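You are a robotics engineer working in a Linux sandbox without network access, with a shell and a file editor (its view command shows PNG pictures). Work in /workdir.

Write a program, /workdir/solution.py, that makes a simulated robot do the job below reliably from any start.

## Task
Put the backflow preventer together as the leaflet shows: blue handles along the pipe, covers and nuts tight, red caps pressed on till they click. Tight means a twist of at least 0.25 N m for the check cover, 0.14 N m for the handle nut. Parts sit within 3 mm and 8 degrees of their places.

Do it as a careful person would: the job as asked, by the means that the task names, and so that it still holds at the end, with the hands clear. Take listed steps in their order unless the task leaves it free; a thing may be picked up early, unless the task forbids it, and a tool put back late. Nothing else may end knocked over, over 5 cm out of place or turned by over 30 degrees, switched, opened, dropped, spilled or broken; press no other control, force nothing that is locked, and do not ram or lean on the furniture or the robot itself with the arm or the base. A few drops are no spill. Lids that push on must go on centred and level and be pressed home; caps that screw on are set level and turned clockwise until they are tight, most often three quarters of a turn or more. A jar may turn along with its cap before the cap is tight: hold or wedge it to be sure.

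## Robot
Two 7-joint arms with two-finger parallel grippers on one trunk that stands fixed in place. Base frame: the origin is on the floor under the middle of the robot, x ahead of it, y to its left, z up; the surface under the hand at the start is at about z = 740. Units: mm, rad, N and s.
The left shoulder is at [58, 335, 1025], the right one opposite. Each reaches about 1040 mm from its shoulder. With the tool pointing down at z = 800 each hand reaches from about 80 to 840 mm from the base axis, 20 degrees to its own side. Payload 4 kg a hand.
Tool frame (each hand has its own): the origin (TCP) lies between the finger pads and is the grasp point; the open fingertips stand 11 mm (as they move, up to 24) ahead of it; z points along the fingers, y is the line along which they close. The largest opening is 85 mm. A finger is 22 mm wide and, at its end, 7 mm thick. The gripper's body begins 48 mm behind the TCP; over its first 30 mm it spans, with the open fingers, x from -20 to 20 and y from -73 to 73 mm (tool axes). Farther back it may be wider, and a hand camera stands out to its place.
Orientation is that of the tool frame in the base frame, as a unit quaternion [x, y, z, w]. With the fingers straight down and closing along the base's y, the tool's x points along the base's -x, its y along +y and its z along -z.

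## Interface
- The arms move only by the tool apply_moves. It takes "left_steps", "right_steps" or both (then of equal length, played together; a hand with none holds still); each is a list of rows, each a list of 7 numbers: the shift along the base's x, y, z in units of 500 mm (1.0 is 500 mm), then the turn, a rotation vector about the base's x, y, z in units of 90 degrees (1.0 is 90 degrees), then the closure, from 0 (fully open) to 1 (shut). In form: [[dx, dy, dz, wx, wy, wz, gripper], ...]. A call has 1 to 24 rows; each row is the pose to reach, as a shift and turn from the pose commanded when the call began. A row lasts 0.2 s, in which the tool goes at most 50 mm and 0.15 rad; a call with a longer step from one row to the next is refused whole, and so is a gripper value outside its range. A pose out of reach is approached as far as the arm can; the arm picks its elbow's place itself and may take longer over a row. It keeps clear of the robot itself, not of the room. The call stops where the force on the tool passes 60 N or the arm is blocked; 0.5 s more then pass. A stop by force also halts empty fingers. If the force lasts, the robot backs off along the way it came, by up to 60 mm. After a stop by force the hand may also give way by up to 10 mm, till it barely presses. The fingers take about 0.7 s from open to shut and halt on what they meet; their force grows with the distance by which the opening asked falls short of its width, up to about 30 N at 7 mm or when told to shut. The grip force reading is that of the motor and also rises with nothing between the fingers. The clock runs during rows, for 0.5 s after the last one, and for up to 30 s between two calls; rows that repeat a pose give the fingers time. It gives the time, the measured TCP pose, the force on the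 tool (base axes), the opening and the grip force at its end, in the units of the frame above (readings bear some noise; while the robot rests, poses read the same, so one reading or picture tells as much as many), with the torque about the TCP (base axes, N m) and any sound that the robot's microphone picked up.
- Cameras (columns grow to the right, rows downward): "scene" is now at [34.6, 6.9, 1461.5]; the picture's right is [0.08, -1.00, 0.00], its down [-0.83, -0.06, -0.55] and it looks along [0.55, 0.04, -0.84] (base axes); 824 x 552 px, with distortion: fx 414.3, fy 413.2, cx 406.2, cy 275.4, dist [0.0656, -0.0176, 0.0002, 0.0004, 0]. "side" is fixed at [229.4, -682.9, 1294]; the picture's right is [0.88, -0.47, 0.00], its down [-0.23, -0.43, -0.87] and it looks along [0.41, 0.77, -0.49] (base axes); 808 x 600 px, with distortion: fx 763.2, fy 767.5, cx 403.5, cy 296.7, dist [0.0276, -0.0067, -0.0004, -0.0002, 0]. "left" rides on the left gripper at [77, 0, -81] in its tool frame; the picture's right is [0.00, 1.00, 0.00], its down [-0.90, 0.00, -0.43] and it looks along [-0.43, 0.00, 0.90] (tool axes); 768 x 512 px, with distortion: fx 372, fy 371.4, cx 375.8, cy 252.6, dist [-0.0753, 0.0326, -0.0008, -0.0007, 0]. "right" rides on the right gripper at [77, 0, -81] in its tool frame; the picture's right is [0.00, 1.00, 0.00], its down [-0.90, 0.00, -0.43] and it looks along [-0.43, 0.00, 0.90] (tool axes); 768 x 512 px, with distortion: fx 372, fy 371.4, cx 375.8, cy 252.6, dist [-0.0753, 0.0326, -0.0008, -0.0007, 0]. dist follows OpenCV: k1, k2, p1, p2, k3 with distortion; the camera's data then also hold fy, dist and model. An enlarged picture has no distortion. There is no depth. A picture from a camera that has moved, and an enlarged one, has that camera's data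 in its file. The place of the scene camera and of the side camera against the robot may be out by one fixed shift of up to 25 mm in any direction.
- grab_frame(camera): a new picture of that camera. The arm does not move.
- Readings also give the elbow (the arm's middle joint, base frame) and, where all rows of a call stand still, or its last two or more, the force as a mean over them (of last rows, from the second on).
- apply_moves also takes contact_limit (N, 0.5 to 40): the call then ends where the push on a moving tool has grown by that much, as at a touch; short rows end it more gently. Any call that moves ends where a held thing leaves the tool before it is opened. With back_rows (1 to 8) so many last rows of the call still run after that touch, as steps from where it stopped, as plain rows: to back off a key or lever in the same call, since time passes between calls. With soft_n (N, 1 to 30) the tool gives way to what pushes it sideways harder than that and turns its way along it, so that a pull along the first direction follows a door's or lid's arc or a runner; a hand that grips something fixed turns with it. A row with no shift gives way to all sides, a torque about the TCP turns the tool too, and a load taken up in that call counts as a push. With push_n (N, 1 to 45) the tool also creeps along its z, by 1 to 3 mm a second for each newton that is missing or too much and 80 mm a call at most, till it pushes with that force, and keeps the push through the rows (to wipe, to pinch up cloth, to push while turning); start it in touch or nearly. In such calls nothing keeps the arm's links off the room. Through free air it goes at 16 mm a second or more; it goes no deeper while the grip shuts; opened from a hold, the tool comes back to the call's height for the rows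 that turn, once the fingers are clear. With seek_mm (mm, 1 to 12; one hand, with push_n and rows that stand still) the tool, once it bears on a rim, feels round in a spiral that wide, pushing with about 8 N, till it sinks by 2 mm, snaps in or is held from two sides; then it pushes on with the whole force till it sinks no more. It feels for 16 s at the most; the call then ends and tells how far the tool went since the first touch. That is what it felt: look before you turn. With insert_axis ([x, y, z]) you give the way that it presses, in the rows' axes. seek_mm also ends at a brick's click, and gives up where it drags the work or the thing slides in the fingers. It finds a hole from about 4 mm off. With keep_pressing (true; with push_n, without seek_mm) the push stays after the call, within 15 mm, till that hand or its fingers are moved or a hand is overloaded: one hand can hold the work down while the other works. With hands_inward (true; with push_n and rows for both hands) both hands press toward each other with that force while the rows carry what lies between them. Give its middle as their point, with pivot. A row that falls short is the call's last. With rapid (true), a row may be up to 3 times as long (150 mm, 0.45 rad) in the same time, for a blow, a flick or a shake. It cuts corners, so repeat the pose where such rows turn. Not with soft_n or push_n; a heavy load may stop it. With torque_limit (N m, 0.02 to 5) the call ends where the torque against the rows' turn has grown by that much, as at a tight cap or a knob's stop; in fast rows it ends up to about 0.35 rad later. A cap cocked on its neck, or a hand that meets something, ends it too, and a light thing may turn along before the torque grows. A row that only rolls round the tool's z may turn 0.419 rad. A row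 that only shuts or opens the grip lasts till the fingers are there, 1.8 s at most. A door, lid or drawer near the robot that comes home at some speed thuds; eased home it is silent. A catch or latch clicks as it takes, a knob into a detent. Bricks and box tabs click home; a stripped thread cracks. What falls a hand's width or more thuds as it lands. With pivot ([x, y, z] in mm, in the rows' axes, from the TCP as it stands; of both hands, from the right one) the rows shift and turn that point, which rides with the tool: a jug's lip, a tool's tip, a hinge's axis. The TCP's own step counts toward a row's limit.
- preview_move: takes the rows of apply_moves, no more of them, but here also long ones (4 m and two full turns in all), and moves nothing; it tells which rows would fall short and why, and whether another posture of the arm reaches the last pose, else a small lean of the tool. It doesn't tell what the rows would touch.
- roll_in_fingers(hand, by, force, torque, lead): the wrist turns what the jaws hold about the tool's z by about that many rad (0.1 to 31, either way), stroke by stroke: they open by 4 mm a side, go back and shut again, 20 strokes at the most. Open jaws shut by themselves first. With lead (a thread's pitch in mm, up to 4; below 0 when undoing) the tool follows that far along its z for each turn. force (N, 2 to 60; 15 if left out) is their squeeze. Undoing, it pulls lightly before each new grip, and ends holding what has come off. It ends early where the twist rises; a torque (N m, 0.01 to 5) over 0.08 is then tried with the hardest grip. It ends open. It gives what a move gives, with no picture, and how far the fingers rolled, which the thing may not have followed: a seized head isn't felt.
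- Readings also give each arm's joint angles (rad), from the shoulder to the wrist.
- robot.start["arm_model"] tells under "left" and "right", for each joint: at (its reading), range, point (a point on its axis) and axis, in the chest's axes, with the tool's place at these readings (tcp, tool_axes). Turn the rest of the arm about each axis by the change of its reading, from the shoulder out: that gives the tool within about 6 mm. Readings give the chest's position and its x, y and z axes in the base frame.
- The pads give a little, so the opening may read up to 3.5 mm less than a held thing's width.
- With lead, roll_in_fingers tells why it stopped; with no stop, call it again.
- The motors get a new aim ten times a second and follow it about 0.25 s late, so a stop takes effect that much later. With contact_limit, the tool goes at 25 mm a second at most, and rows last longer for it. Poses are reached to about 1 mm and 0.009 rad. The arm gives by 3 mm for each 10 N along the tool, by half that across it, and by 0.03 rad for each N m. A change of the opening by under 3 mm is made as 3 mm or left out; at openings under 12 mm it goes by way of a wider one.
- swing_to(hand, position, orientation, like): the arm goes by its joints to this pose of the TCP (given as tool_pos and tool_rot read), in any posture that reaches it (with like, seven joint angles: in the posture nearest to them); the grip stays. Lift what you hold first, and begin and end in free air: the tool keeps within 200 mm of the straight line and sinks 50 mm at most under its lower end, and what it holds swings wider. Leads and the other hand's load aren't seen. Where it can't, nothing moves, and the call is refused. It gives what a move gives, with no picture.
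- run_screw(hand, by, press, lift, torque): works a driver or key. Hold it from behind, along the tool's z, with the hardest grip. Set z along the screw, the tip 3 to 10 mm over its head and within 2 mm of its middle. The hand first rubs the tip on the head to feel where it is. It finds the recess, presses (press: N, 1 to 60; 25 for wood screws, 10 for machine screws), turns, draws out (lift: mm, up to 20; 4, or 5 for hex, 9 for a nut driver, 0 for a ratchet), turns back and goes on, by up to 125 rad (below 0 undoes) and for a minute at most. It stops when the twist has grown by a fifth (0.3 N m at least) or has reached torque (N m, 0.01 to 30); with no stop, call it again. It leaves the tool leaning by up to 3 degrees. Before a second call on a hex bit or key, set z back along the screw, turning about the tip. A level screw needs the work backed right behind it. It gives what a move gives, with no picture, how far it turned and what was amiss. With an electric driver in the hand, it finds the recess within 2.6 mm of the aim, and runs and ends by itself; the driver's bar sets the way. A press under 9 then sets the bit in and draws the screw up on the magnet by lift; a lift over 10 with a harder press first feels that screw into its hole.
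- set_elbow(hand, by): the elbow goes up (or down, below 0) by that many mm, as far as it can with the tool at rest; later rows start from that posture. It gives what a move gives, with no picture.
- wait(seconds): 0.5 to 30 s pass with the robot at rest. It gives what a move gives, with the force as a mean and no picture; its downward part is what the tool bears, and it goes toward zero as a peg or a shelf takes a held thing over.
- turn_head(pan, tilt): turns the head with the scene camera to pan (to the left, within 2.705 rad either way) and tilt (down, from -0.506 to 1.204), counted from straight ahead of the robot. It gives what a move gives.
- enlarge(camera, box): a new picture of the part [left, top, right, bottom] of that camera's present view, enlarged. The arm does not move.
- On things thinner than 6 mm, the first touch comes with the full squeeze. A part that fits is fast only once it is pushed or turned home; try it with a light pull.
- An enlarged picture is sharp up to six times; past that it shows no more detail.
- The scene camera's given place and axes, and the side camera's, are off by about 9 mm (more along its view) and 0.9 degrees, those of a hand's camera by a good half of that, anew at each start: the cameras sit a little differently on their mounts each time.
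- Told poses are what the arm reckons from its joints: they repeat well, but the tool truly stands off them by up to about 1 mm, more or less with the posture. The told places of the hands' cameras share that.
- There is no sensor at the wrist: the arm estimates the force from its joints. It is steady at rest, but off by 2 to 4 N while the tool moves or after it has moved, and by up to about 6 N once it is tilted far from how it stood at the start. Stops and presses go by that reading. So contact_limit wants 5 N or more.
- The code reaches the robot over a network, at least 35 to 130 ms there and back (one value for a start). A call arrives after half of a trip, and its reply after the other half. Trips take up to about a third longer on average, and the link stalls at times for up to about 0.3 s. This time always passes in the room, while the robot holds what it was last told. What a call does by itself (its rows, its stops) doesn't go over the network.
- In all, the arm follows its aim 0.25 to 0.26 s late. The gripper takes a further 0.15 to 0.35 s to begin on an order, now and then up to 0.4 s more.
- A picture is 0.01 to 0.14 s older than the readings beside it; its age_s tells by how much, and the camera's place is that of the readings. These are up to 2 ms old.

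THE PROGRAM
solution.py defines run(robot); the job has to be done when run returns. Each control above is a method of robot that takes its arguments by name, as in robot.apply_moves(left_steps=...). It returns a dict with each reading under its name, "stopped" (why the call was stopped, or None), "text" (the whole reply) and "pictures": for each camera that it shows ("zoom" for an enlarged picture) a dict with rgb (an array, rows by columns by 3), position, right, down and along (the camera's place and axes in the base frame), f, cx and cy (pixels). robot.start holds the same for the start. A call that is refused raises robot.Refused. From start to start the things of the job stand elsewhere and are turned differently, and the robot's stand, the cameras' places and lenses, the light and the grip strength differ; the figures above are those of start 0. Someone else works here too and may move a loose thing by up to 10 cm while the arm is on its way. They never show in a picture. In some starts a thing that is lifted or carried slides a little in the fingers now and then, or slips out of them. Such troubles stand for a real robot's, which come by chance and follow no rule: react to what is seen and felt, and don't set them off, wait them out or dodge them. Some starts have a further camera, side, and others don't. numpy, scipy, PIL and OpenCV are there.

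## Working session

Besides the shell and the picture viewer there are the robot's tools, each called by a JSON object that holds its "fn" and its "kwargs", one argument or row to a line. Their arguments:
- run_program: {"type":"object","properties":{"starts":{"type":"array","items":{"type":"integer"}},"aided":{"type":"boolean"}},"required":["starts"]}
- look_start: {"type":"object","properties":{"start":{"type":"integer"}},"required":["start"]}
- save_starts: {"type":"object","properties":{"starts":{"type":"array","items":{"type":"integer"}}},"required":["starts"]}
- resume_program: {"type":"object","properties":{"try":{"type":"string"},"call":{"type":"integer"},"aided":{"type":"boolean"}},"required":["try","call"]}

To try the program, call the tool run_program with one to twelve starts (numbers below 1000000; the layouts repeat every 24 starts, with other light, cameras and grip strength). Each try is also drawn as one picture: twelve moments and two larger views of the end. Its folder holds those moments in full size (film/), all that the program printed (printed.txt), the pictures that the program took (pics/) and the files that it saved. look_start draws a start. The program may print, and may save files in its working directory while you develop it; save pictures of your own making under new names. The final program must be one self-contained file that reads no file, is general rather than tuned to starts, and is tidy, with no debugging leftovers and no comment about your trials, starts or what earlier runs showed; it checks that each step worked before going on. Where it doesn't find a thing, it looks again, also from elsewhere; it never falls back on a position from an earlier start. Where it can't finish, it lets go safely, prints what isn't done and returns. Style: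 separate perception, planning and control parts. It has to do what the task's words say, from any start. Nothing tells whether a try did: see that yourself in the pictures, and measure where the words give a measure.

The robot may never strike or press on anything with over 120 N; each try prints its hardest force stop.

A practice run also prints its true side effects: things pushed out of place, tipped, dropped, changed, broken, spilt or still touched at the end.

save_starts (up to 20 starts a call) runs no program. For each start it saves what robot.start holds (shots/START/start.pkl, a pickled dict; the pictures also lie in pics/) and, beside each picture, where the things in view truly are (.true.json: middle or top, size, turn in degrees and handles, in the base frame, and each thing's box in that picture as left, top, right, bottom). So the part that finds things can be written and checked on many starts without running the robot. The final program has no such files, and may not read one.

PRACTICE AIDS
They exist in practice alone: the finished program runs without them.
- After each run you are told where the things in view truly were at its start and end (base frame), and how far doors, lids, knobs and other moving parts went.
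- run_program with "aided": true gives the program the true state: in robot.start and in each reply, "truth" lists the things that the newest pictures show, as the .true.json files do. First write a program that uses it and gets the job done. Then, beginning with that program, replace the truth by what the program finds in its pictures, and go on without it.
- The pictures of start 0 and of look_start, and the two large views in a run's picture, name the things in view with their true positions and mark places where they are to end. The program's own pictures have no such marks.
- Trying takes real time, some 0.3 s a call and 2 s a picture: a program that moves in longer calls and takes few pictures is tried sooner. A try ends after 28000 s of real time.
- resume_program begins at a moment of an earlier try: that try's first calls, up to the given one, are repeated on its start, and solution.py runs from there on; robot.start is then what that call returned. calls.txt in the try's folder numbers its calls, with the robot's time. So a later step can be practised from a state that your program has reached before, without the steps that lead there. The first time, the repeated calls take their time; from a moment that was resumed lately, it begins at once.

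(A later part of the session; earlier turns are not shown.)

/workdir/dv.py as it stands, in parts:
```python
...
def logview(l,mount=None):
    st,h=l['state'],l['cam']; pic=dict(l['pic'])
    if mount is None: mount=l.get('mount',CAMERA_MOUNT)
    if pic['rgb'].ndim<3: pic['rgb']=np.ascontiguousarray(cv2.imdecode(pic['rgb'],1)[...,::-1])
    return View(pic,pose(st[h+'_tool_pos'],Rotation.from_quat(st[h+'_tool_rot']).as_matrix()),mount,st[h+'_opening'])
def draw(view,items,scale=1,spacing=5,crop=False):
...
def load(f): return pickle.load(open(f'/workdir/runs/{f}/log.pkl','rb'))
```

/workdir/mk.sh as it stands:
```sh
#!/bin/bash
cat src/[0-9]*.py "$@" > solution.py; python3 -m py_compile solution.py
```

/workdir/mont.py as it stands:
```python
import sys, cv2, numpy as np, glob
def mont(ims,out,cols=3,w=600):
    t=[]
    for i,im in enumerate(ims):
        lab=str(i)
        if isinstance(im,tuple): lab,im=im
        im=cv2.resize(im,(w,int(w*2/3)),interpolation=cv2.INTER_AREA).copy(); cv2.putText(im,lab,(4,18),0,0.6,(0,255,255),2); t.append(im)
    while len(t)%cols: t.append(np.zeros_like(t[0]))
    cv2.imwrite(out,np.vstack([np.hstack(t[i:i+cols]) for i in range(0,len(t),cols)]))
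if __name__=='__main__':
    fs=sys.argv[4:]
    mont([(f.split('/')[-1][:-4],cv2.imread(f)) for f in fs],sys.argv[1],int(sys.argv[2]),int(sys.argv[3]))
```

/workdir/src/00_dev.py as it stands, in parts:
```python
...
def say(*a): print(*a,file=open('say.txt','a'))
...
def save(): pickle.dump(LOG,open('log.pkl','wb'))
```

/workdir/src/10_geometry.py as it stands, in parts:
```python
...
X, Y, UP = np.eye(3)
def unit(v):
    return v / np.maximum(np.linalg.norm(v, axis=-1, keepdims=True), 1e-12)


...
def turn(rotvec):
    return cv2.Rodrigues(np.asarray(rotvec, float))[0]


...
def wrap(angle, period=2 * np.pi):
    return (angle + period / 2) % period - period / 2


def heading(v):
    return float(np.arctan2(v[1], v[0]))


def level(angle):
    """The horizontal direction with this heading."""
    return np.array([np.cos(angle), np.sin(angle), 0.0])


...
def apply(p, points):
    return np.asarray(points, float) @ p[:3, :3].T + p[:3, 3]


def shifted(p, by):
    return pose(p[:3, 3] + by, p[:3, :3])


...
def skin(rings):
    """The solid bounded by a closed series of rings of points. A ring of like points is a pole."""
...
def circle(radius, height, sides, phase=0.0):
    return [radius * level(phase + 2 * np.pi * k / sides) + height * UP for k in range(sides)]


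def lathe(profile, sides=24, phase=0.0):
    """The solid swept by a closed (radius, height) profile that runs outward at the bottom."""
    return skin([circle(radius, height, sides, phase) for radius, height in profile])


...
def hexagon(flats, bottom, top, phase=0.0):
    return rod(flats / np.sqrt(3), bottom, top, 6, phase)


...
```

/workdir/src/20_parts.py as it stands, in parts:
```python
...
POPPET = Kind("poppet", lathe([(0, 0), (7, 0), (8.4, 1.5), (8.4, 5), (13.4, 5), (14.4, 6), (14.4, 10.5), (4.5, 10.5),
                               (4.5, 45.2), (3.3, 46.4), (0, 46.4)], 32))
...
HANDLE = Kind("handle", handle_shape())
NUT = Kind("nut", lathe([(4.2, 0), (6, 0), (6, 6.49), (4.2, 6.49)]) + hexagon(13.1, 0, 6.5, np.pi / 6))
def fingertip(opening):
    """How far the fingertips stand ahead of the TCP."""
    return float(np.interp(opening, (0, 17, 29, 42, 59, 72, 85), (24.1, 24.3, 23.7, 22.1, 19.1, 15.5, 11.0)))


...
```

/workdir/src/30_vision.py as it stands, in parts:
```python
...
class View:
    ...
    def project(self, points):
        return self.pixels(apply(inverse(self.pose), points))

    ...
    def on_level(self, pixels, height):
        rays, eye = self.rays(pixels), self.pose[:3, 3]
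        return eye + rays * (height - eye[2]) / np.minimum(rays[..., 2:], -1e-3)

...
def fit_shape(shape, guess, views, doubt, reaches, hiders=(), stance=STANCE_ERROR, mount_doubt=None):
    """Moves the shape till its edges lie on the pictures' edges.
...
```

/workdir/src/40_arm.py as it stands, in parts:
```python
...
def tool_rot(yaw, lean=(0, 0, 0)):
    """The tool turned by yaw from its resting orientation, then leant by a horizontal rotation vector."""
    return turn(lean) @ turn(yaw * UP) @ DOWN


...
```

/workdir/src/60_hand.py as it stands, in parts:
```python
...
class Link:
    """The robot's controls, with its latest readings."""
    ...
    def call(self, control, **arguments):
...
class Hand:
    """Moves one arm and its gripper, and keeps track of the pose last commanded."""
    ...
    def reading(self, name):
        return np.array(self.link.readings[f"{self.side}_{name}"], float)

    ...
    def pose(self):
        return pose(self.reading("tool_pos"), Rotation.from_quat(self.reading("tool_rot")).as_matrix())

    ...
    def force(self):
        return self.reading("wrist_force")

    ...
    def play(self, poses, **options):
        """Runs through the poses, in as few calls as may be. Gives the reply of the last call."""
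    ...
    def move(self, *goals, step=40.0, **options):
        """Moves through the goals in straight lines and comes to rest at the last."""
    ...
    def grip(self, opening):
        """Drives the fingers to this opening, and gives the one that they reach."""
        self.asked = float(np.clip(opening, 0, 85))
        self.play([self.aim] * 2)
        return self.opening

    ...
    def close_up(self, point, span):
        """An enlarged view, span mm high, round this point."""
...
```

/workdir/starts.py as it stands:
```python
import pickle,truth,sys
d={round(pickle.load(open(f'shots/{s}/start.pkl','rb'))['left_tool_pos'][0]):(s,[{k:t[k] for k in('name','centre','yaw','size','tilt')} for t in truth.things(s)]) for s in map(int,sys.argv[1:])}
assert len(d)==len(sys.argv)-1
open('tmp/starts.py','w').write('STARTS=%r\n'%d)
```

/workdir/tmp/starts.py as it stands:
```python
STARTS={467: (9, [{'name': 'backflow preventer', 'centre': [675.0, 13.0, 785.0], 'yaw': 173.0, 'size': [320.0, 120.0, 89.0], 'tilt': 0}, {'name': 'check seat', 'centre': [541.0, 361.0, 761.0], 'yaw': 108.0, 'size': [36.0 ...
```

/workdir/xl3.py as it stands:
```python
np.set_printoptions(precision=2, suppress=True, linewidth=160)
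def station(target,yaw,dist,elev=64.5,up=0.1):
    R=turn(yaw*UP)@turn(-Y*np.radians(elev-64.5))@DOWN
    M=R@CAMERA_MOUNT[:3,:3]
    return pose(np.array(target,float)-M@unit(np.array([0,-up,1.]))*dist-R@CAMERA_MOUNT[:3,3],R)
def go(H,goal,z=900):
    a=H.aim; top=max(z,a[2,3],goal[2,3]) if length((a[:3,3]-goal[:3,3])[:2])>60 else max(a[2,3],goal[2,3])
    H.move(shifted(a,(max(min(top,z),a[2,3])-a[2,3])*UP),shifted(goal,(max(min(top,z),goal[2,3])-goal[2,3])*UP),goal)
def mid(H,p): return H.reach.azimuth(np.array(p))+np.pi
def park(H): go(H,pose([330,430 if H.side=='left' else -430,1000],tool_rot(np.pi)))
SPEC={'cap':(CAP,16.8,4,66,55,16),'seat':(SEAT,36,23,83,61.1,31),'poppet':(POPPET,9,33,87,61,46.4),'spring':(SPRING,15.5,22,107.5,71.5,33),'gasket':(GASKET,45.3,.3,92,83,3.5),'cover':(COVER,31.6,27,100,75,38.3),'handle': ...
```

```bash
cd /workdir; cat > e10.py <<'E'
def run(robot):
  try:
    link=Link(robot); L=Hand(link,'left'); H=Hand(link,'right')
    N,th=STARTS[round(robot.start['left_tool_pos'][0])]
    t=[t for t in th if t['name'].endswith('gasket') and t['centre'][1]<50][0]
    c0=np.array(t['centre'],float); m=mid(H,c0); out=level(np.radians(130))
    def shot(): H.close_up(apply(H.pose,[0,0,20]),75)
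    def where():
        r=link.call('grab_frame',camera='right'); t=[t for t in r['truth'] if t['name'].endswith('gasket') and t['centre'][1]<100][0]
        return np.array(t['centre'],float),t['tilt']
    P=[(26,0,2),(26,.6,2),(26,-.6,2),(35,0,2),(35,.6,2),(35,1.2,2),(15,0,2),(15,-.6,2),(15,.6,2),(0,-.5,2),(26,0,0),(26,1.2,2)]
    if N==3: P=P[3:]+P[:3]
    c=c0
    for roll,dz,a in P:
        TAG[0]=str((roll,dz,a)); r=np.radians(roll)
        R=tool_rot(heading(out)+np.pi/2,np.cross(UP,out)*r); ax=out*np.cos(r)-UP*np.sin(r)
        w=8*np.cos(r)+3.9*np.sin(r)
        edge=c*[1,1,0]+out*(14.6-1.2*np.tan(r))+(761.9+dz)*UP
        g=pose(edge+ax*w/2-R[:,2]*fingertip(w),R)
        H.asked=18; go(H,shifted(g,-25*R[:,2])); H.grip(18); H.move(g,step=6); shot(); z=H.pose[:3,3]-g[:3,3]
        H.grip(a); f0=(H.opening,float(H.reading('finger_force')),float(H.force[2])); shot(); g=H.aim
        rep=H.play([shifted(H.aim,2*j*UP) for j in (1,2,3,4,6,8,10,10,10)]); shot()
        c1,t1=where(); ok=c1[2]>770
        if ok: H.move(shifted(g,.5*UP),step=4)
        H.grip(18); H.move(shifted(H.aim,-25*R[:,2])); c2,tilt=where()
        say('TRIAL',roll,dz,a,z,'f0',f0,'OK' if ok else 'LOST',c1-c,t1,'->',c2-c0,tilt)
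        if tilt>3: break
        c=c2
  except Exception: import traceback; say(traceback.format_exc()); print("EXC")
  finally: save()
E
./mk.sh tmp/starts.py xl3.py e10.py
```

```text
(no output)
```

{"fn": "run_program", "kwargs": {
  "starts": [9,3],
  "aided": true
}}

```text
start 9: the program ran to its end; ended at 57 s after 51 calls; force stops 0; side effects: none; picture: runs/020_start9/film.png
truly, at the start (base frame, mm): backflow preventer middle [675.0, 13.0, 785.0], turned 173.0 degrees; check seat middle [541.0, 361.0, 761.0], turned 108.0 degrees; check poppet middle [570.0, 251.0, 772.0], turned -101.0 degrees; check spring middle [452.0, 334.0, 756.0], turned -172.0 degrees; cover gasket middle [675.0, 279.0, 761.0], turned -85.0 degrees; tee handle middle [646.0, 486.0, 753.0], turned 77.0 degrees; check seat middle [596.0, -165.0, 765.0], turned 0.0 degrees; check poppet middle [595.0, -270.0, 776.0], turned -90.0 degrees; check spring middle [460.0, -305.0, 756.0], turned -5.0 degrees; cover gasket middle [665.0, -200.0, 761.0], turned -90.0 degrees; tee handle middle [665.0, -350.0, 755.0], turned -90.0 degrees; check cover middle [662.0, 384.0, 768.0], turned 71.0 degrees; handle nut middle [726.0, 435.0, 760.0], turned -85.0 degrees; test cock cap middle [781.0, 253.0, 757.0], turned 171.0 degrees; check cover middle [665.0, -275.0, 769.0], turned -90.0 degrees; handle nut middle [730.0, -350.0, 761.0], turned -90.0 degrees
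truly, at the end (base frame, mm): backflow preventer middle [675.0, 13.0, 785.0], turned 173.0 degrees; check seat middle [541.0, 361.0, 761.0], turned 108.0 degrees; check poppet middle [570.0, 251.0, 772.0], turned -101.0 degrees; check spring middle [452.0, 334.0, 756.0], turned -172.0 degrees; cover gasket middle [675.0, 279.0, 761.0], turned -85.0 degrees; tee handle middle [646.0, 486.0, 753.0], turned 77.0 degrees; check seat middle [597.0, -167.0, 765.0], turned -1.0 degrees; check poppet middle [596.0, -270.0, 776.0], turned -90.0 degrees; check spring middle [460.0, -305.0, 756.0], turned -5.0 degrees; cover gasket middle [686.0, -198.0, 759.0], turned -48.0 degrees; tee handle middle [666.0, -350.0, 755.0], turned -90.0 degrees; check cover middle [662.0, 384.0, 768.0], turned 71.0 degrees; handle nut middle [726.0, 435.0, 760.0], turned -85.0 degrees; test cock cap middle [781.0, 253.0, 757.0], turned 171.0 degrees; check cover middle [666.0, -275.0, 769.0], turned -90.0 degrees; handle nut middle [731.0, -351.0, 761.0], turned -90.0 degrees
EXC

start 3: the program ran to its end; ended at 42 s after 37 calls; force stops 0; side effects: none; picture: runs/020_start3/film.png
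truly, at the start (base frame, mm): backflow preventer middle [615.0, 162.0, 785.0], turned 5.0 degrees; check seat middle [448.0, 352.0, 755.0], turned 137.0 degrees; check poppet middle [503.0, 499.0, 750.0], turned -103.0 degrees; check spring middle [559.0, 549.0, 765.0], turned 46.0 degrees; cover gasket middle [669.0, 408.0, 761.0], turned -90.0 degrees; tee handle middle [669.0, 558.0, 754.0], turned -90.0 degrees; check seat middle [595.0, -100.0, 765.0], turned -90.0 degrees; check poppet middle [568.0, -184.0, 772.0], turned 22.0 degrees; check spring middle [484.0, -67.0, 756.0], turned 81.0 degrees; cover gasket middle [665.0, -100.0, 761.0], turned -90.0 degrees; tee handle middle [665.0, -250.0, 755.0], turned -90.0 degrees; check cover middle [669.0, 483.0, 768.0], turned -90.0 degrees; handle nut middle [734.0, 558.0, 760.0], turned -90.0 degrees; test cock cap middle [710.0, 332.0, 748.0], turned 86.0 degrees; check cover middle [665.0, -175.0, 769.0], turned -90.0 degrees; handle nut middle [730.0, -250.0, 761.0], turned -90.0 degrees
truly, at the end (base frame, mm): backflow preventer middle [615.0, 162.0, 785.0], turned 5.0 degrees; check seat middle [448.0, 352.0, 755.0], turned 137.0 degrees; check poppet middle [503.0, 499.0, 750.0], turned -103.0 degrees; check spring middle [559.0, 549.0, 765.0], turned 46.0 degrees; cover gasket middle [669.0, 408.0, 761.0], turned -90.0 degrees; tee handle middle [669.0, 558.0, 754.0], turned -90.0 degrees; check seat middle [599.0, -103.0, 765.0], turned -91.0 degrees; check poppet middle [572.0, -186.0, 772.0], turned 22.0 degrees; check spring middle [484.0, -67.0, 756.0], turned 81.0 degrees; cover gasket middle [672.0, -107.0, 761.0], turned -90.0 degrees; tee handle middle [668.0, -254.0, 755.0], turned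 -91.0 degrees; check cover middle [669.0, 483.0, 768.0], turned -90.0 degrees; handle nut middle [734.0, 558.0, 760.0], turned -90.0 degrees; test cock cap middle [710.0, 332.0, 748.0], turned 86.0 degrees; check cover middle [669.0, -179.0, 769.0], turned -91.0 degrees; handle nut middle [733.0, -255.0, 761.0], turned -91.0 degrees
```

```bash
cd /workdir; grep -hE -A8 "Traceback" runs/020*/say.txt; grep -hE "TRIAL" runs/020*/say.txt | sed 's/np.float64//; s/\. /  /g; s/  */ /g'
```

```text
Traceback (most recent call last):
  File "solution.py", line 626, in run
    if ok: H.move(shifted(g,.5*UP),step=4)
           ~~~~~~^^^^^^^^^^^^^^^^^^^^^^^^^
  File "solution.py", line 549, in move
    raise Setback(reply["stopped"] or "a pose was out of reach")
<run_path>.Setback: stopped in row 5 (right hand): the held thing left the tool; the commanded pose is now the measured one

TRIAL 35 0 2 [0.28 0.27 0.39] f0 (2.0, 0.0, 1.5) LOST [ 3 -3 0.] 0 -> [ 3 -3 0.] 0
TRIAL 35 0.6 2 [-0.22 -0.03 -0.51] f0 (2.0, 0.0, 1.8) LOST [ 2 -1 0.] 0 -> [ 5 -4 0.] 0
TRIAL 35 1.2 2 [0.18 0.47 0.09] f0 (2.0, 0.9, 1.2) LOST [ 2 -3 0.] 6 -> [ 7 -7 0.] 6
TRIAL 26 0 2 [-0 0.47 0.2 ] f0 (7.1, 24.7, 0.7) OK [ 0 0 20.] 0 -> [ 1 -1 0.] 0
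TRIAL 26 0.6 2 [-0.1 0.47 0.1 ] f0 (0.0, 18.0, 2.3) LOST [ 2 -2 0.] 0 -> [ 3 -3 0.] 0
TRIAL 26 -0.6 2 [-0.5 -0.13 0.1 ] f0 (8.0, 22.7, 2.4) OK [ 0 0 20.] 2 -> [ 3 -3 0.] 2
```

```bash
cd /workdir; cat > e10.py <<'E'
def run(robot):
  try:
    link=Link(robot); L=Hand(link,'left'); H=Hand(link,'right')
    N,th=STARTS[round(robot.start['left_tool_pos'][0])]
    t=[t for t in th if t['name'].endswith('gasket') and t['centre'][1]<50][0]
    c0=np.array(t['centre'],float); m=mid(H,c0); out=level(np.radians(130))
    def shot(): H.close_up(apply(H.pose,[0,0,20]),75)
    def where(name='gasket'):
        r=link.call('grab_frame',camera='right'); t=[t for t in r['truth'] if t['name'].endswith(name) and t['centre'][1]<100][0]
        return np.array(t['centre'],float),t['tilt']
    def soft(*a,**k):
        try: H.move(*a,**k)
        except Setback as e: say(e)
    def pinch(c,out,roll,z,a):
        r=np.radians(roll)
        R=tool_rot(heading(out)+np.pi/2,np.cross(UP,out)*r); ax=out*np.cos(r)-UP*np.sin(r)
        w=8*np.cos(r)+3.9*np.sin(r)
        edge=c*[1,1,0]+out*(14.6-1.2*np.tan(r))+z*UP
        g=pose(edge+ax*w/2-R[:,2]*fingertip(w),R)
        H.asked=15; go(H,shifted(g,-25*R[:,2])); H.grip(15); soft(g,step=6,rapid=False); shot()
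        H.grip(a); f0=(H.opening,float(H.reading('finger_force')),float(H.force[2])); shot(); g=H.aim
        rep=H.play([shifted(H.aim,2*j*UP) for j in (1,2,3,4,6,8,10,10,10)]); shot()
        c1,t1=where(); ok=c1[2]>770
        if ok:
            soft(shifted(H.aim,(peg-c1)*[1,1,0])); soft(shifted(H.aim,(762.5-c1[2])*UP),step=4,rapid=False)
        H.grip(13); soft(shifted(H.aim,-25*R[:,2])); c2,tilt=where()
        say('TRIAL',roll,z,a,'f0',f0,'OK' if ok else 'LOST',c1-c,t1,'->',c2-c0,tilt)
        return c2,tilt
    c=peg=c0; tilt=0
    if N in(3,23):
        P=[(26,-1),(26,-2),(15,-1),(0,-1),(35,-1.5),(15,-2),(0,-2),(26,-1.5),(20,-1.5),(20,-.8),(10,-1.5),(26,-1)]
        for roll,dz in P:
            c,tilt=pinch(c,out,roll,761.9+dz,2)
            if tilt>3:
                c,tilt=pinch(c,unit((peg-c)*[1,1,0]),0,762.2,2)
                if tilt>3: break
            peg=c
    else:
        for a,dx,dz,n in [(43.5,5,3.5,5),(43.5,5,3.5,2),(42.5,5,3.5,5),(44,5,4,5),(43,4,3,5),(43,6,4,3),(42,5,3.5,3),(43.5,5,3.5,5)]:
            R=tool_rot(heading(out)); g=pose([*c[:2],758.6+fingertip(45)],R)
            H.asked=54; go(H,shifted(g,12*UP)); H.grip(54); H.move(g,step=6); H.grip(a)
            H.play([shifted(H.aim,(dx*-out+dz*UP)*min(j/n,1)) for j in range(1,n+3)]); shot()
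            H.grip(54); soft(shifted(H.aim,15*UP)); c,tilt=where(); say('TRIAL raise',a,dx,dz,n,c-peg,tilt)
            if tilt>3:
                c,tilt=pinch(c,unit((peg-c)*[1,1,0]),0,762.3,2)
                if tilt>3: break
            peg=c
  except Exception: import traceback; say(traceback.format_exc()); print("EXC")
  finally: save()
E
./mk.sh tmp/starts.py xl3.py e10.py
```

```text
(no output)
```

{"fn": "run_program", "kwargs": {
  "starts": [9,3],
  "aided": true
}}

```text
start 9: the program ran to its end; ended at 81 s after 67 calls; force stops 0; side effects: none; picture: runs/021_start9/film.png
truly, at the start (base frame, mm): backflow preventer middle [675.0, 13.0, 785.0], turned 173.0 degrees; check seat middle [541.0, 361.0, 761.0], turned 108.0 degrees; check poppet middle [570.0, 251.0, 772.0], turned -101.0 degrees; check spring middle [452.0, 334.0, 756.0], turned -172.0 degrees; cover gasket middle [675.0, 279.0, 761.0], turned -85.0 degrees; tee handle middle [646.0, 486.0, 753.0], turned 77.0 degrees; check seat middle [596.0, -165.0, 765.0], turned 0.0 degrees; check poppet middle [595.0, -270.0, 776.0], turned -90.0 degrees; check spring middle [460.0, -305.0, 756.0], turned -5.0 degrees; cover gasket middle [665.0, -200.0, 761.0], turned -90.0 degrees; tee handle middle [665.0, -350.0, 755.0], turned -90.0 degrees; check cover middle [662.0, 384.0, 768.0], turned 71.0 degrees; handle nut middle [726.0, 435.0, 760.0], turned -85.0 degrees; test cock cap middle [781.0, 253.0, 757.0], turned 171.0 degrees; check cover middle [665.0, -275.0, 769.0], turned -90.0 degrees; handle nut middle [730.0, -350.0, 761.0], turned -90.0 degrees
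truly, at the end (base frame, mm): backflow preventer middle [675.0, 13.0, 785.0], turned 173.0 degrees; check seat middle [541.0, 361.0, 761.0], turned 108.0 degrees; check poppet middle [570.0, 251.0, 772.0], turned -101.0 degrees; check spring middle [452.0, 334.0, 756.0], turned -172.0 degrees; cover gasket middle [675.0, 279.0, 761.0], turned -85.0 degrees; tee handle middle [646.0, 486.0, 753.0], turned 77.0 degrees; check seat middle [614.0, -181.0, 765.0], turned -2.0 degrees; check poppet middle [610.0, -286.0, 776.0], turned -92.0 degrees; check spring middle [460.0, -305.0, 756.0], turned -5.0 degrees; cover gasket middle [676.0, -215.0, 760.0], turned -103.0 degrees; tee handle middle [677.0, -369.0, 755.0], turned -92.0 degrees; check cover middle [662.0, 384.0, 768.0], turned 71.0 degrees; handle nut middle [726.0, 435.0, 760.0], turned -85.0 degrees; test cock cap middle [781.0, 253.0, 757.0], turned 171.0 degrees; check cover middle [680.0, -294.0, 769.0], turned -92.0 degrees; handle nut middle [742.0, -371.0, 761.0], turned -92.0 degrees

start 3: the program ran to its end; ended at 164 s after 155 calls; force stops 0; side effects: none; picture: runs/021_start3/film.png
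truly, at the start (base frame, mm): backflow preventer middle [615.0, 162.0, 785.0], turned 5.0 degrees; check seat middle [448.0, 352.0, 755.0], turned 137.0 degrees; check poppet middle [503.0, 499.0, 750.0], turned -103.0 degrees; check spring middle [559.0, 549.0, 765.0], turned 46.0 degrees; cover gasket middle [669.0, 408.0, 761.0], turned -90.0 degrees; tee handle middle [669.0, 558.0, 754.0], turned -90.0 degrees; check seat middle [595.0, -100.0, 765.0], turned -90.0 degrees; check poppet middle [568.0, -184.0, 772.0], turned 22.0 degrees; check spring middle [484.0, -67.0, 756.0], turned 81.0 degrees; cover gasket middle [665.0, -100.0, 761.0], turned -90.0 degrees; tee handle middle [665.0, -250.0, 755.0], turned -90.0 degrees; check cover middle [669.0, 483.0, 768.0], turned -90.0 degrees; handle nut middle [734.0, 558.0, 760.0], turned -90.0 degrees; test cock cap middle [710.0, 332.0, 748.0], turned 86.0 degrees; check cover middle [665.0, -175.0, 769.0], turned -90.0 degrees; handle nut middle [730.0, -250.0, 761.0], turned -90.0 degrees
truly, at the end (base frame, mm): backflow preventer middle [615.0, 162.0, 785.0], turned 5.0 degrees; check seat middle [448.0, 352.0, 755.0], turned 137.0 degrees; check poppet middle [503.0, 499.0, 750.0], turned -103.0 degrees; check spring middle [559.0, 549.0, 765.0], turned 46.0 degrees; cover gasket middle [669.0, 408.0, 761.0], turned -90.0 degrees; tee handle middle [669.0, 558.0, 754.0], turned -90.0 degrees; check seat middle [604.0, -103.0, 765.0], turned -92.0 degrees; check poppet middle [575.0, -186.0, 772.0], turned 20.0 degrees; check spring middle [484.0, -67.0, 756.0], turned 81.0 degrees; cover gasket middle [679.0, -110.0, 761.0], turned -92.0 degrees; tee handle middle [670.0, -258.0, 755.0], turned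 -92.0 degrees; check cover middle [669.0, 483.0, 768.0], turned -90.0 degrees; handle nut middle [734.0, 558.0, 760.0], turned -90.0 degrees; test cock cap middle [710.0, 332.0, 748.0], turned 86.0 degrees; check cover middle [672.0, -180.0, 769.0], turned -92.0 degrees; handle nut middle [735.0, -261.0, 761.0], turned -93.0 degrees
```

```bash
cd /workdir; grep -hE -A8 "Traceback" runs/021*/say.txt; grep -hE "TRIAL" runs/021*/say.txt | sed 's/np.float64//; s/\. /  /g; s/  */ /g'
```

```text
TRIAL 26 760.9 2 f0 (2.0, 0.0, 2.0) LOST [ 3 -3 0.] 0 -> [ 3 -3 0.] 0
TRIAL 26 759.9 2 f0 (8.0, 13.9, 2.9) OK [ 0 0 20.] 1 -> [ 3 -3 0.] 1
TRIAL 15 760.9 2 f0 (6.9, 22.0, 3.8) LOST [ 3 -1 0.] 1 -> [ 6 -4 0.] 1
TRIAL 0 760.9 2 f0 (0.0, 16.3, 4.9) LOST [-1 -1 0.] 0 -> [ 5 -5 0.] 0
TRIAL 35 760.4 2 f0 (8.0, 21.4, 3.6) OK [ 1 0 19.] 2 -> [ 4 -5 0.] 1
TRIAL 15 759.9 2 f0 (0.0, 15.8, 6.8) LOST [ 3 -1 0.] 1 -> [ 7 -6 0.] 1
TRIAL 0 759.9 2 f0 (0.0, 7.7, 6.3) LOST [-1 0 0.] 0 -> [ 6 -6 0.] 0
TRIAL 26 760.4 2 f0 (8.0, 14.4, 2.9) OK [ 0 0 20.] 2 -> [ 6 -6 0.] 0
TRIAL 20 760.4 2 f0 (2.0, 0.1, 1.4) LOST [ 2 -1 0.] 0 -> [ 8 -7 0.] 0
TRIAL 20 761.1 2 f0 (0.0, 16.5, 2.6) LOST [ 3 -2 0.] 0 -> [11 -9 0.] 0
TRIAL 10 760.4 2 f0 (0.0, 15.9, 4.8) LOST [ 2 -1 0.] 1 -> [ 13 -10 0.] 1
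TRIAL 26 760.9 2 f0 (8.0, 14.7, 1.1) OK [ 0 0 20.] 2 -> [ 14 -10 0.] 2
TRIAL raise 43.5 5 3.5 5 [ 3 -3 0.] 0
TRIAL raise 43.5 5 3.5 2 [ 4 -5 0.] 1
TRIAL raise 42.5 5 3.5 5 [ 2 -4 0.] 1
TRIAL raise 44 5 4 5 [ 3 -3 0.] 1
TRIAL raise 43 4 3 5 [ 3 -2 0.] 0
TRIAL raise 43 6 4 3 [ 4 -4 0.] 4
TRIAL 0 762.3 2 f0 (7.1, 23.7, -0.3) LOST [-8 6 -1.] 23 -> [ 11 -15 -1.] 23
```

```bash
cd /workdir; rm -f tmp/a.png; cat > parts_data.py <<'E'
from dv import *
import starts
def truth(n): 
    import json
    return json.load(open(f'/workdir/shots/{n}/pics/000_scene.true.json'))
H={'cap':16,'seat':31,'poppet':46.4,'spring':33,'gasket':4,'cover':38.3,'handle':11,'nut':6.5}
def sets(name,runs=('012_start18','014_start9','014_start18','014_start23','014_start3')):
    out=[]
    for r in runs:
        L=[l for l in load(r) if l['tag']==name]
        if len(L)<3: continue
        th=truth(int(r.split('start')[1])); th=th['things'] if isinstance(th,dict) else th
        V=[logview(l) for l in L[:3]]
        if name=='cap':
            G=pose(V[0].on_level(V[0].centre,757)-8*UP); V=[logview(l) for l in L[1:4]]; G=pose(V[2].tool[:3,3]-28.3*UP)
        else:
            t=[t for t in th if t['name'].endswith(name) and t['centre'][1]<50][0]
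            G=pose(np.array(t['centre'])-H[name]/2*UP,turn(np.radians(t['yaw'])*UP))
        out.append((r,G,V))
    return out
E
sed -i 's/^import starts$//' parts_data.py; python3 - <<'E'
from parts_data import *
ims=[]
for name,kind in (('handle',HANDLE),('nut',NUT),('poppet',POPPET)):
    r,G,V=sets(name,('014_start23',))[0]
    f=fit_shape(kind.shape,G,V,[2,2,2,.003,.003,.03],[3,2,1,.5,.3]); print(name,f.pose[:3,3]-G[:3,3],f.match,V[0].size)
    for v in V:
        c=v.project(apply(f.pose,kind.shape.vertices)); lo,hi=c.min(0),c.max(0); m=(lo+hi)/2; rr=max((hi-lo)[1],(hi-lo)[0]/1.5)*.6
        im=draw(v,[(kind.shape,f.pose)],scale=2,spacing=14 if name!='nut' else 7)
        ims.append(cv2.warpAffine(im,np.array([[.5,0,-m[0]+1.5*rr],[0,.5,-m[1]+rr]])*(200/rr),(600,400),flags=cv2.INTER_CUBIC))
mont(ims,'tmp/a.png',3,600)
E
```

```text
handle [ 0.12  0.26 -1.46] 0.6123460445117788 [768 512]
nut [-0.33  0.34 -0.11] 0.553620989556032 [768 512]
poppet [-0.43  0.19 -0.09] 0.6869366961683776 [768 512]
```

View /workdir/tmp/a.png

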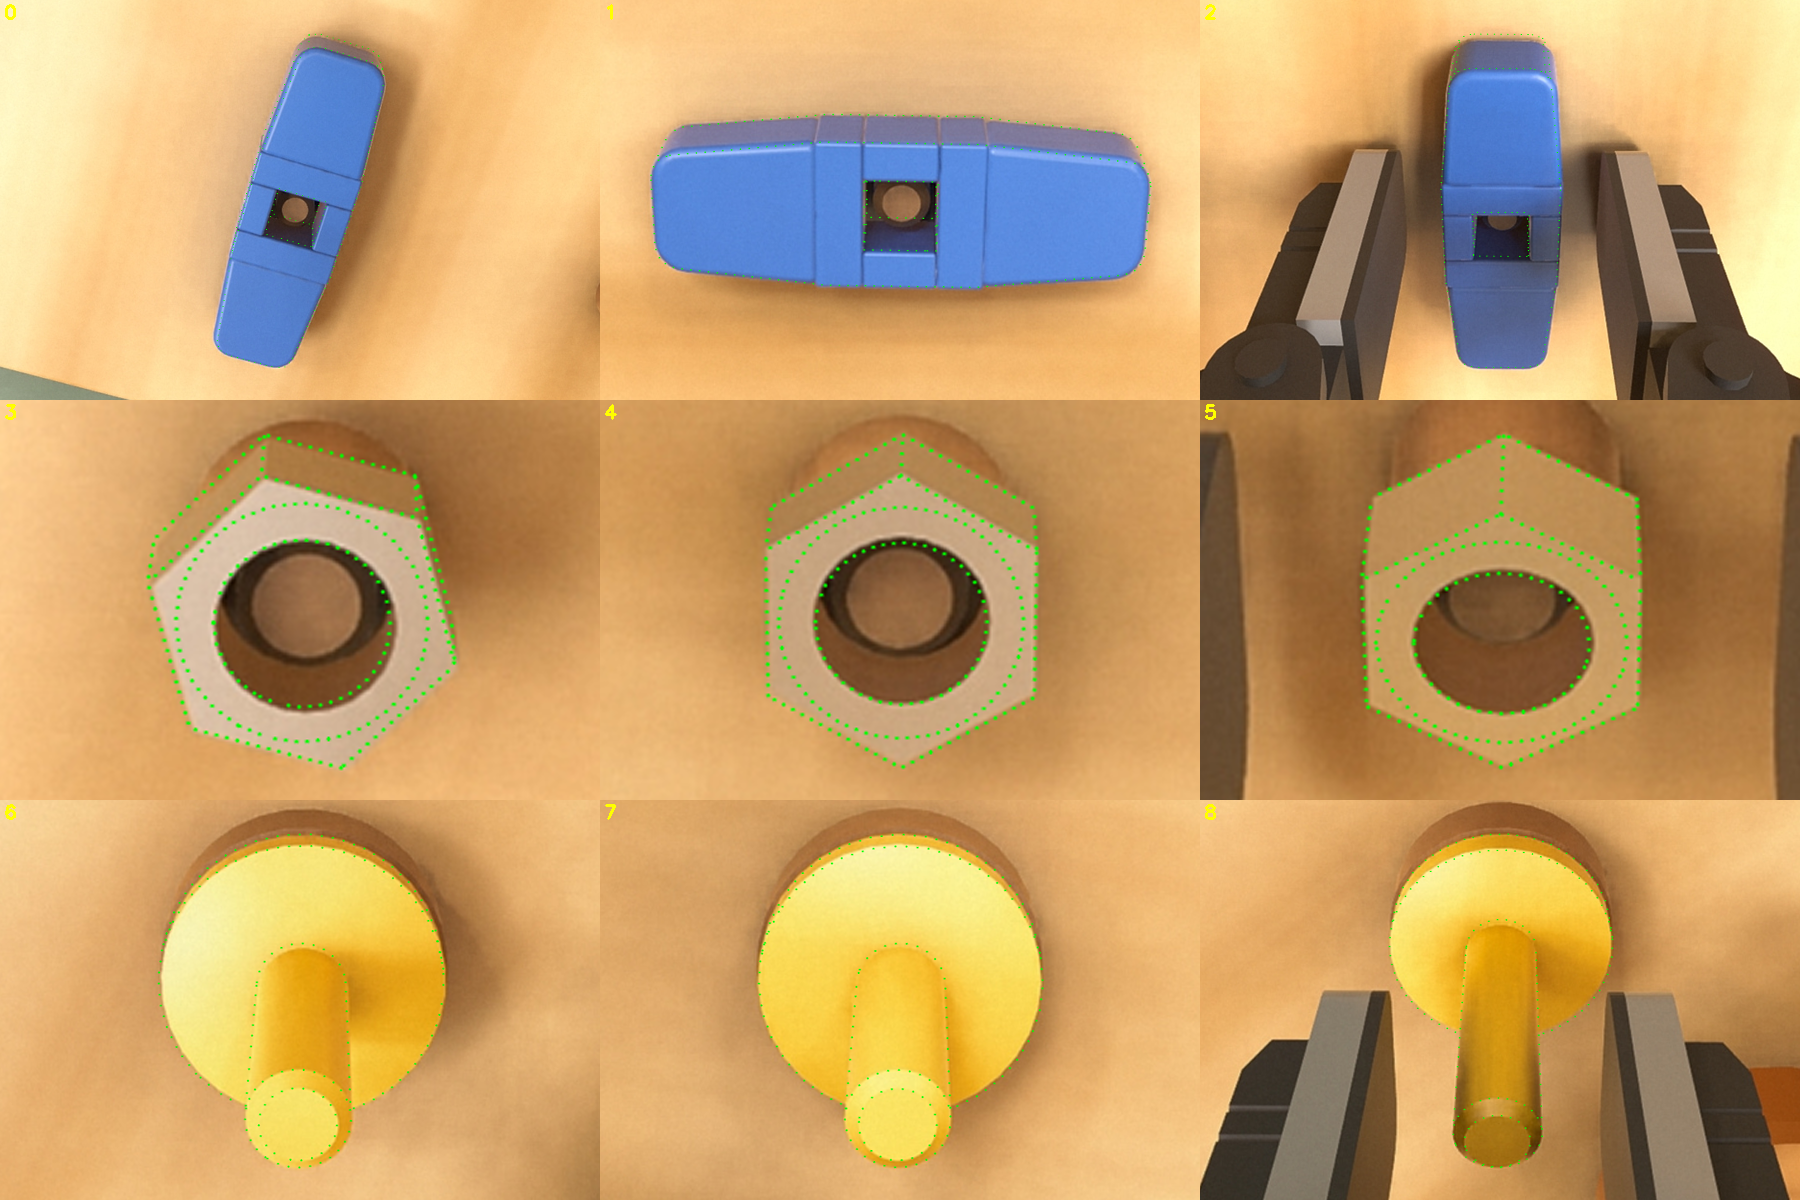

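```bash
cd /workdir; python3 - <<'E'
from parts_data import *
th=truth(23); th=th['things'] if isinstance(th,dict) else th
for t in th: print(t['name'],t['size'],t['foot_top_z'],t['tilt'])
E
cat > tune.py <<'E'
from parts_data import *
def handle(L=29,w=6.9,r=3.2,hub=9.8,W=9,h=10,hole=4.25,c=.8,w0=8.7):
    def ring(quarter, z):
        half = quarter + [(-x, y) for x, y in quarter[::-1]]
        return [(side * x, side * y, z) for side in (1, -1) for x, y in half]
    def rim(i): return [(L-i,w-r),(L-.13*r-.87*i,w-.5*r-.5*i),(L-.5*r-.5*i,w-.13*r-.87*i),(L-r,w-i),(hub+.01,w0-i),(hub,W)]
    ho=[(hole,1),(hole,2),(hole,3),(hole,hole),(hole-.1,hole),(2,hole)]
    return skin([ring(ho,0),ring(rim(c),0),ring(rim(0),c),ring(rim(0),h-c),ring(rim(c),h),ring(ho,h)])
def nut(f=13.0,h=6.5,r=4.3):
    def outer(z): return [f/2/np.cos(wrap(k*np.pi/12,np.pi/3))*level(k*np.pi/12)+z*UP for k in range(24)]
    return skin([circle(r,0,24),outer(0),outer(h),circle(r,h,24)])
def poppet(R=14.4,z0=5.5,z1=10.5,z2=11,r=4.5,h=46.4,c=1.2): return lathe([(0,0),(7,0),(8.4,1.5),(8.4,z0-1),(R-1,z0-1),(R,z0),(R,z1),(r,z2),(r,h-c),(r-c,h),(0,h)],32)
def gasket(R=22.65,r=18.3,h=4,c=.5): return lathe([(r+c,0),(R,0),(R,h),(r+c,h),(r,h-c),(r,c)],36)
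def cap(R=8.4,h=16,c=1.25): return lathe([(0, 11), (5.1, 11), (5.1, 1), (6.1, 0), (R, 0), (R, h-c), (R-c, h), (0, h)])
def seat(R=18,h=30.9,r=14.9,c=1,b=4.9,q=8.9,e=1): return lathe([(q,0),(R-e,0),(R,e),(R,h),(r+c,h),(r,h-c),(r,b),(q+1,b),(q,b-1)],36)
def cover(R=27,a=17,r1=20,b=21.5,r2=13,c=25,f=31.6,h=38.3): return lathe([(0,18),(23.4,18),(23.4,0),(R,0),(R,a),(r1,b),(r2,c),(0,c)],36)+hexagon(f,21,h,np.pi/6)
def spring(R=7.7,r=6,h=33): return lathe([(r,0),(R,0),(R,h),(r,h)])
if __name__=='__main__':
  for name in sys.argv[1:]:
    fn=globals()[name]; p=np.array(fn.__defaults__,float); S=sets(name)
    G=[fit_shape(fn(*p),g,V,[2,2,2,.003,.003,.03],[3,2,1,.5,.3]).pose for r,g,V in S]
    def ev(p):
        s=fn(*p); F=[fit_shape(s,g,V,[2,2,2,.002,.002,.03],[.6,.3]) for g,(r,_,V) in zip(G,S)]
        return np.mean([f.match for f in F]),F
    best,F=ev(p); print(name,'start',round(best,3))
    for step in (.4,.2,.2,.1):
        for i in range(len(p)):
            for sg in (1,-1):
                while True:
                    q=p.copy(); q[i]+=sg*step; m,F2=ev(q)
                    if m>best+.002 and abs(q[i]-fn.__defaults__[i])<2.1 and q[i]>.05: best,p,F=m,q,F2; G=[f.pose for f in F]
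                    else: break
    print(name,dict(zip(fn.__code__.co_varnames,np.round(p,2).tolist())),[round(f.match,2) for f in F],'z',[round(f.pose[2,3],1) for f in F],flush=True)
E
(timeout 550 python3 tune.py handle nut gasket cap &  timeout 550 python3 tune.py poppet seat cover spring; wait) 2>&1 | sed 's/np.float64//g'
```

```text
backflow preventer [320.0, 120.0, 89.0] [740.0, 829.0] 0
check seat [36.0, 36.0, 31.0] [749.0, 780.0] 0
check poppet [29.0, 29.0, 46.0] [740.0, 786.0] 0
check spring [16.0, 15.0, 33.0] [749.0, 782.0] 0
cover gasket [45.0, 45.0, 4.0] [759.0, 763.0] 0
tee handle [58.0, 18.0, 11.0] [749.0, 760.0] 0
check seat [36.0, 36.0, 31.0] [749.0, 780.0] 0
check poppet [29.0, 29.0, 46.0] [753.0, 799.0] 0
check spring [16.0, 15.0, 33.0] [750.0, 783.0] 0
cover gasket [45.0, 45.0, 4.0] [759.0, 763.0] 0
tee handle [58.0, 18.0, 11.0] [750.0, 761.0] 0
check cover [54.0, 54.0, 38.0] [749.0, 787.0] 0
handle nut [13.0, 15.0, 6.0] [757.0, 763.0] 0
test cock cap [17.0, 17.0, 16.0] [749.0, 765.0] 0
check cover [54.0, 54.0, 38.0] [749.0, 788.0] 0
handle nut [13.0, 15.0, 6.0] [758.0, 764.0] 0
poppet start 0.622
poppet {'R': 14.4, 'z0': 6.3, 'z1': 10.1, 'z2': 12.2, 'r': 4.5, 'h': 47.0, 'c': 1.2} [0.83, 0.79, 0.82, 0.83, 0.81] z [(752.9), (752.6), (753.2), (752.3), (748.6)]
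handle start 0.395
handle {'L': 28.6, 'w': 7.7, 'r': 4.0, 'hub': 9.8, 'W': 8.8, 'h': 10.0, 'hole': 4.35, 'c': 0.1, 'w0': 8.7} [0.72, 0.69, 0.7, 0.64, 0.63] z [(751.8), (751.5), (752.0), (751.2), (751.3)]
nut start 0.695
nut {'f': 13.1, 'h': 6.4, 'r': 4.3} [0.82, 0.78, 0.28, 0.82, 0.81] z [(758.0), (757.7), (755.8), (757.5), (757.4)]
seat start 0.718
seat {'R': 18.0, 'h': 30.9, 'r': 14.9, 'c': 1.0, 'b': 4.9, 'q': 8.9, 'e': 1.4} [0.72, 0.73, 0.73, 0.71, 0.74] z [(749.7), (749.3), (749.8), (748.8), (749.3)]
gasket start 0.524
gasket {'R': 22.25, 'r': 18.3, 'h': 4.0, 'c': 0.5} [0.6, 0.52, 0.61, 0.61, 0.57] z [(761.6), (761.3), (761.8), (761.0), (761.1)]
cap start 0.728
cap {'R': 8.4, 'h': 16.0, 'c': 1.25} [0.74] z [(749.4)]
cover start 0.667
cover {'R': 27.0, 'a': 17.0, 'r1': 20.2, 'b': 21.5, 'r2': 13.0, 'c': 25.0, 'f': 31.3, 'h': 38.5} [0.72, 0.64, 0.72, 0.74, 0.67] z [(749.5), (749.0), (749.6), (748.8), (749.0)]
spring start 0.525
spring {'R': 7.7, 'r': 6.0, 'h': 33.2} [0.58, 0.49, 0.57, 0.53, 0.47] z [(737.7), (737.0), (738.1), (747.0), (735.7)]
```

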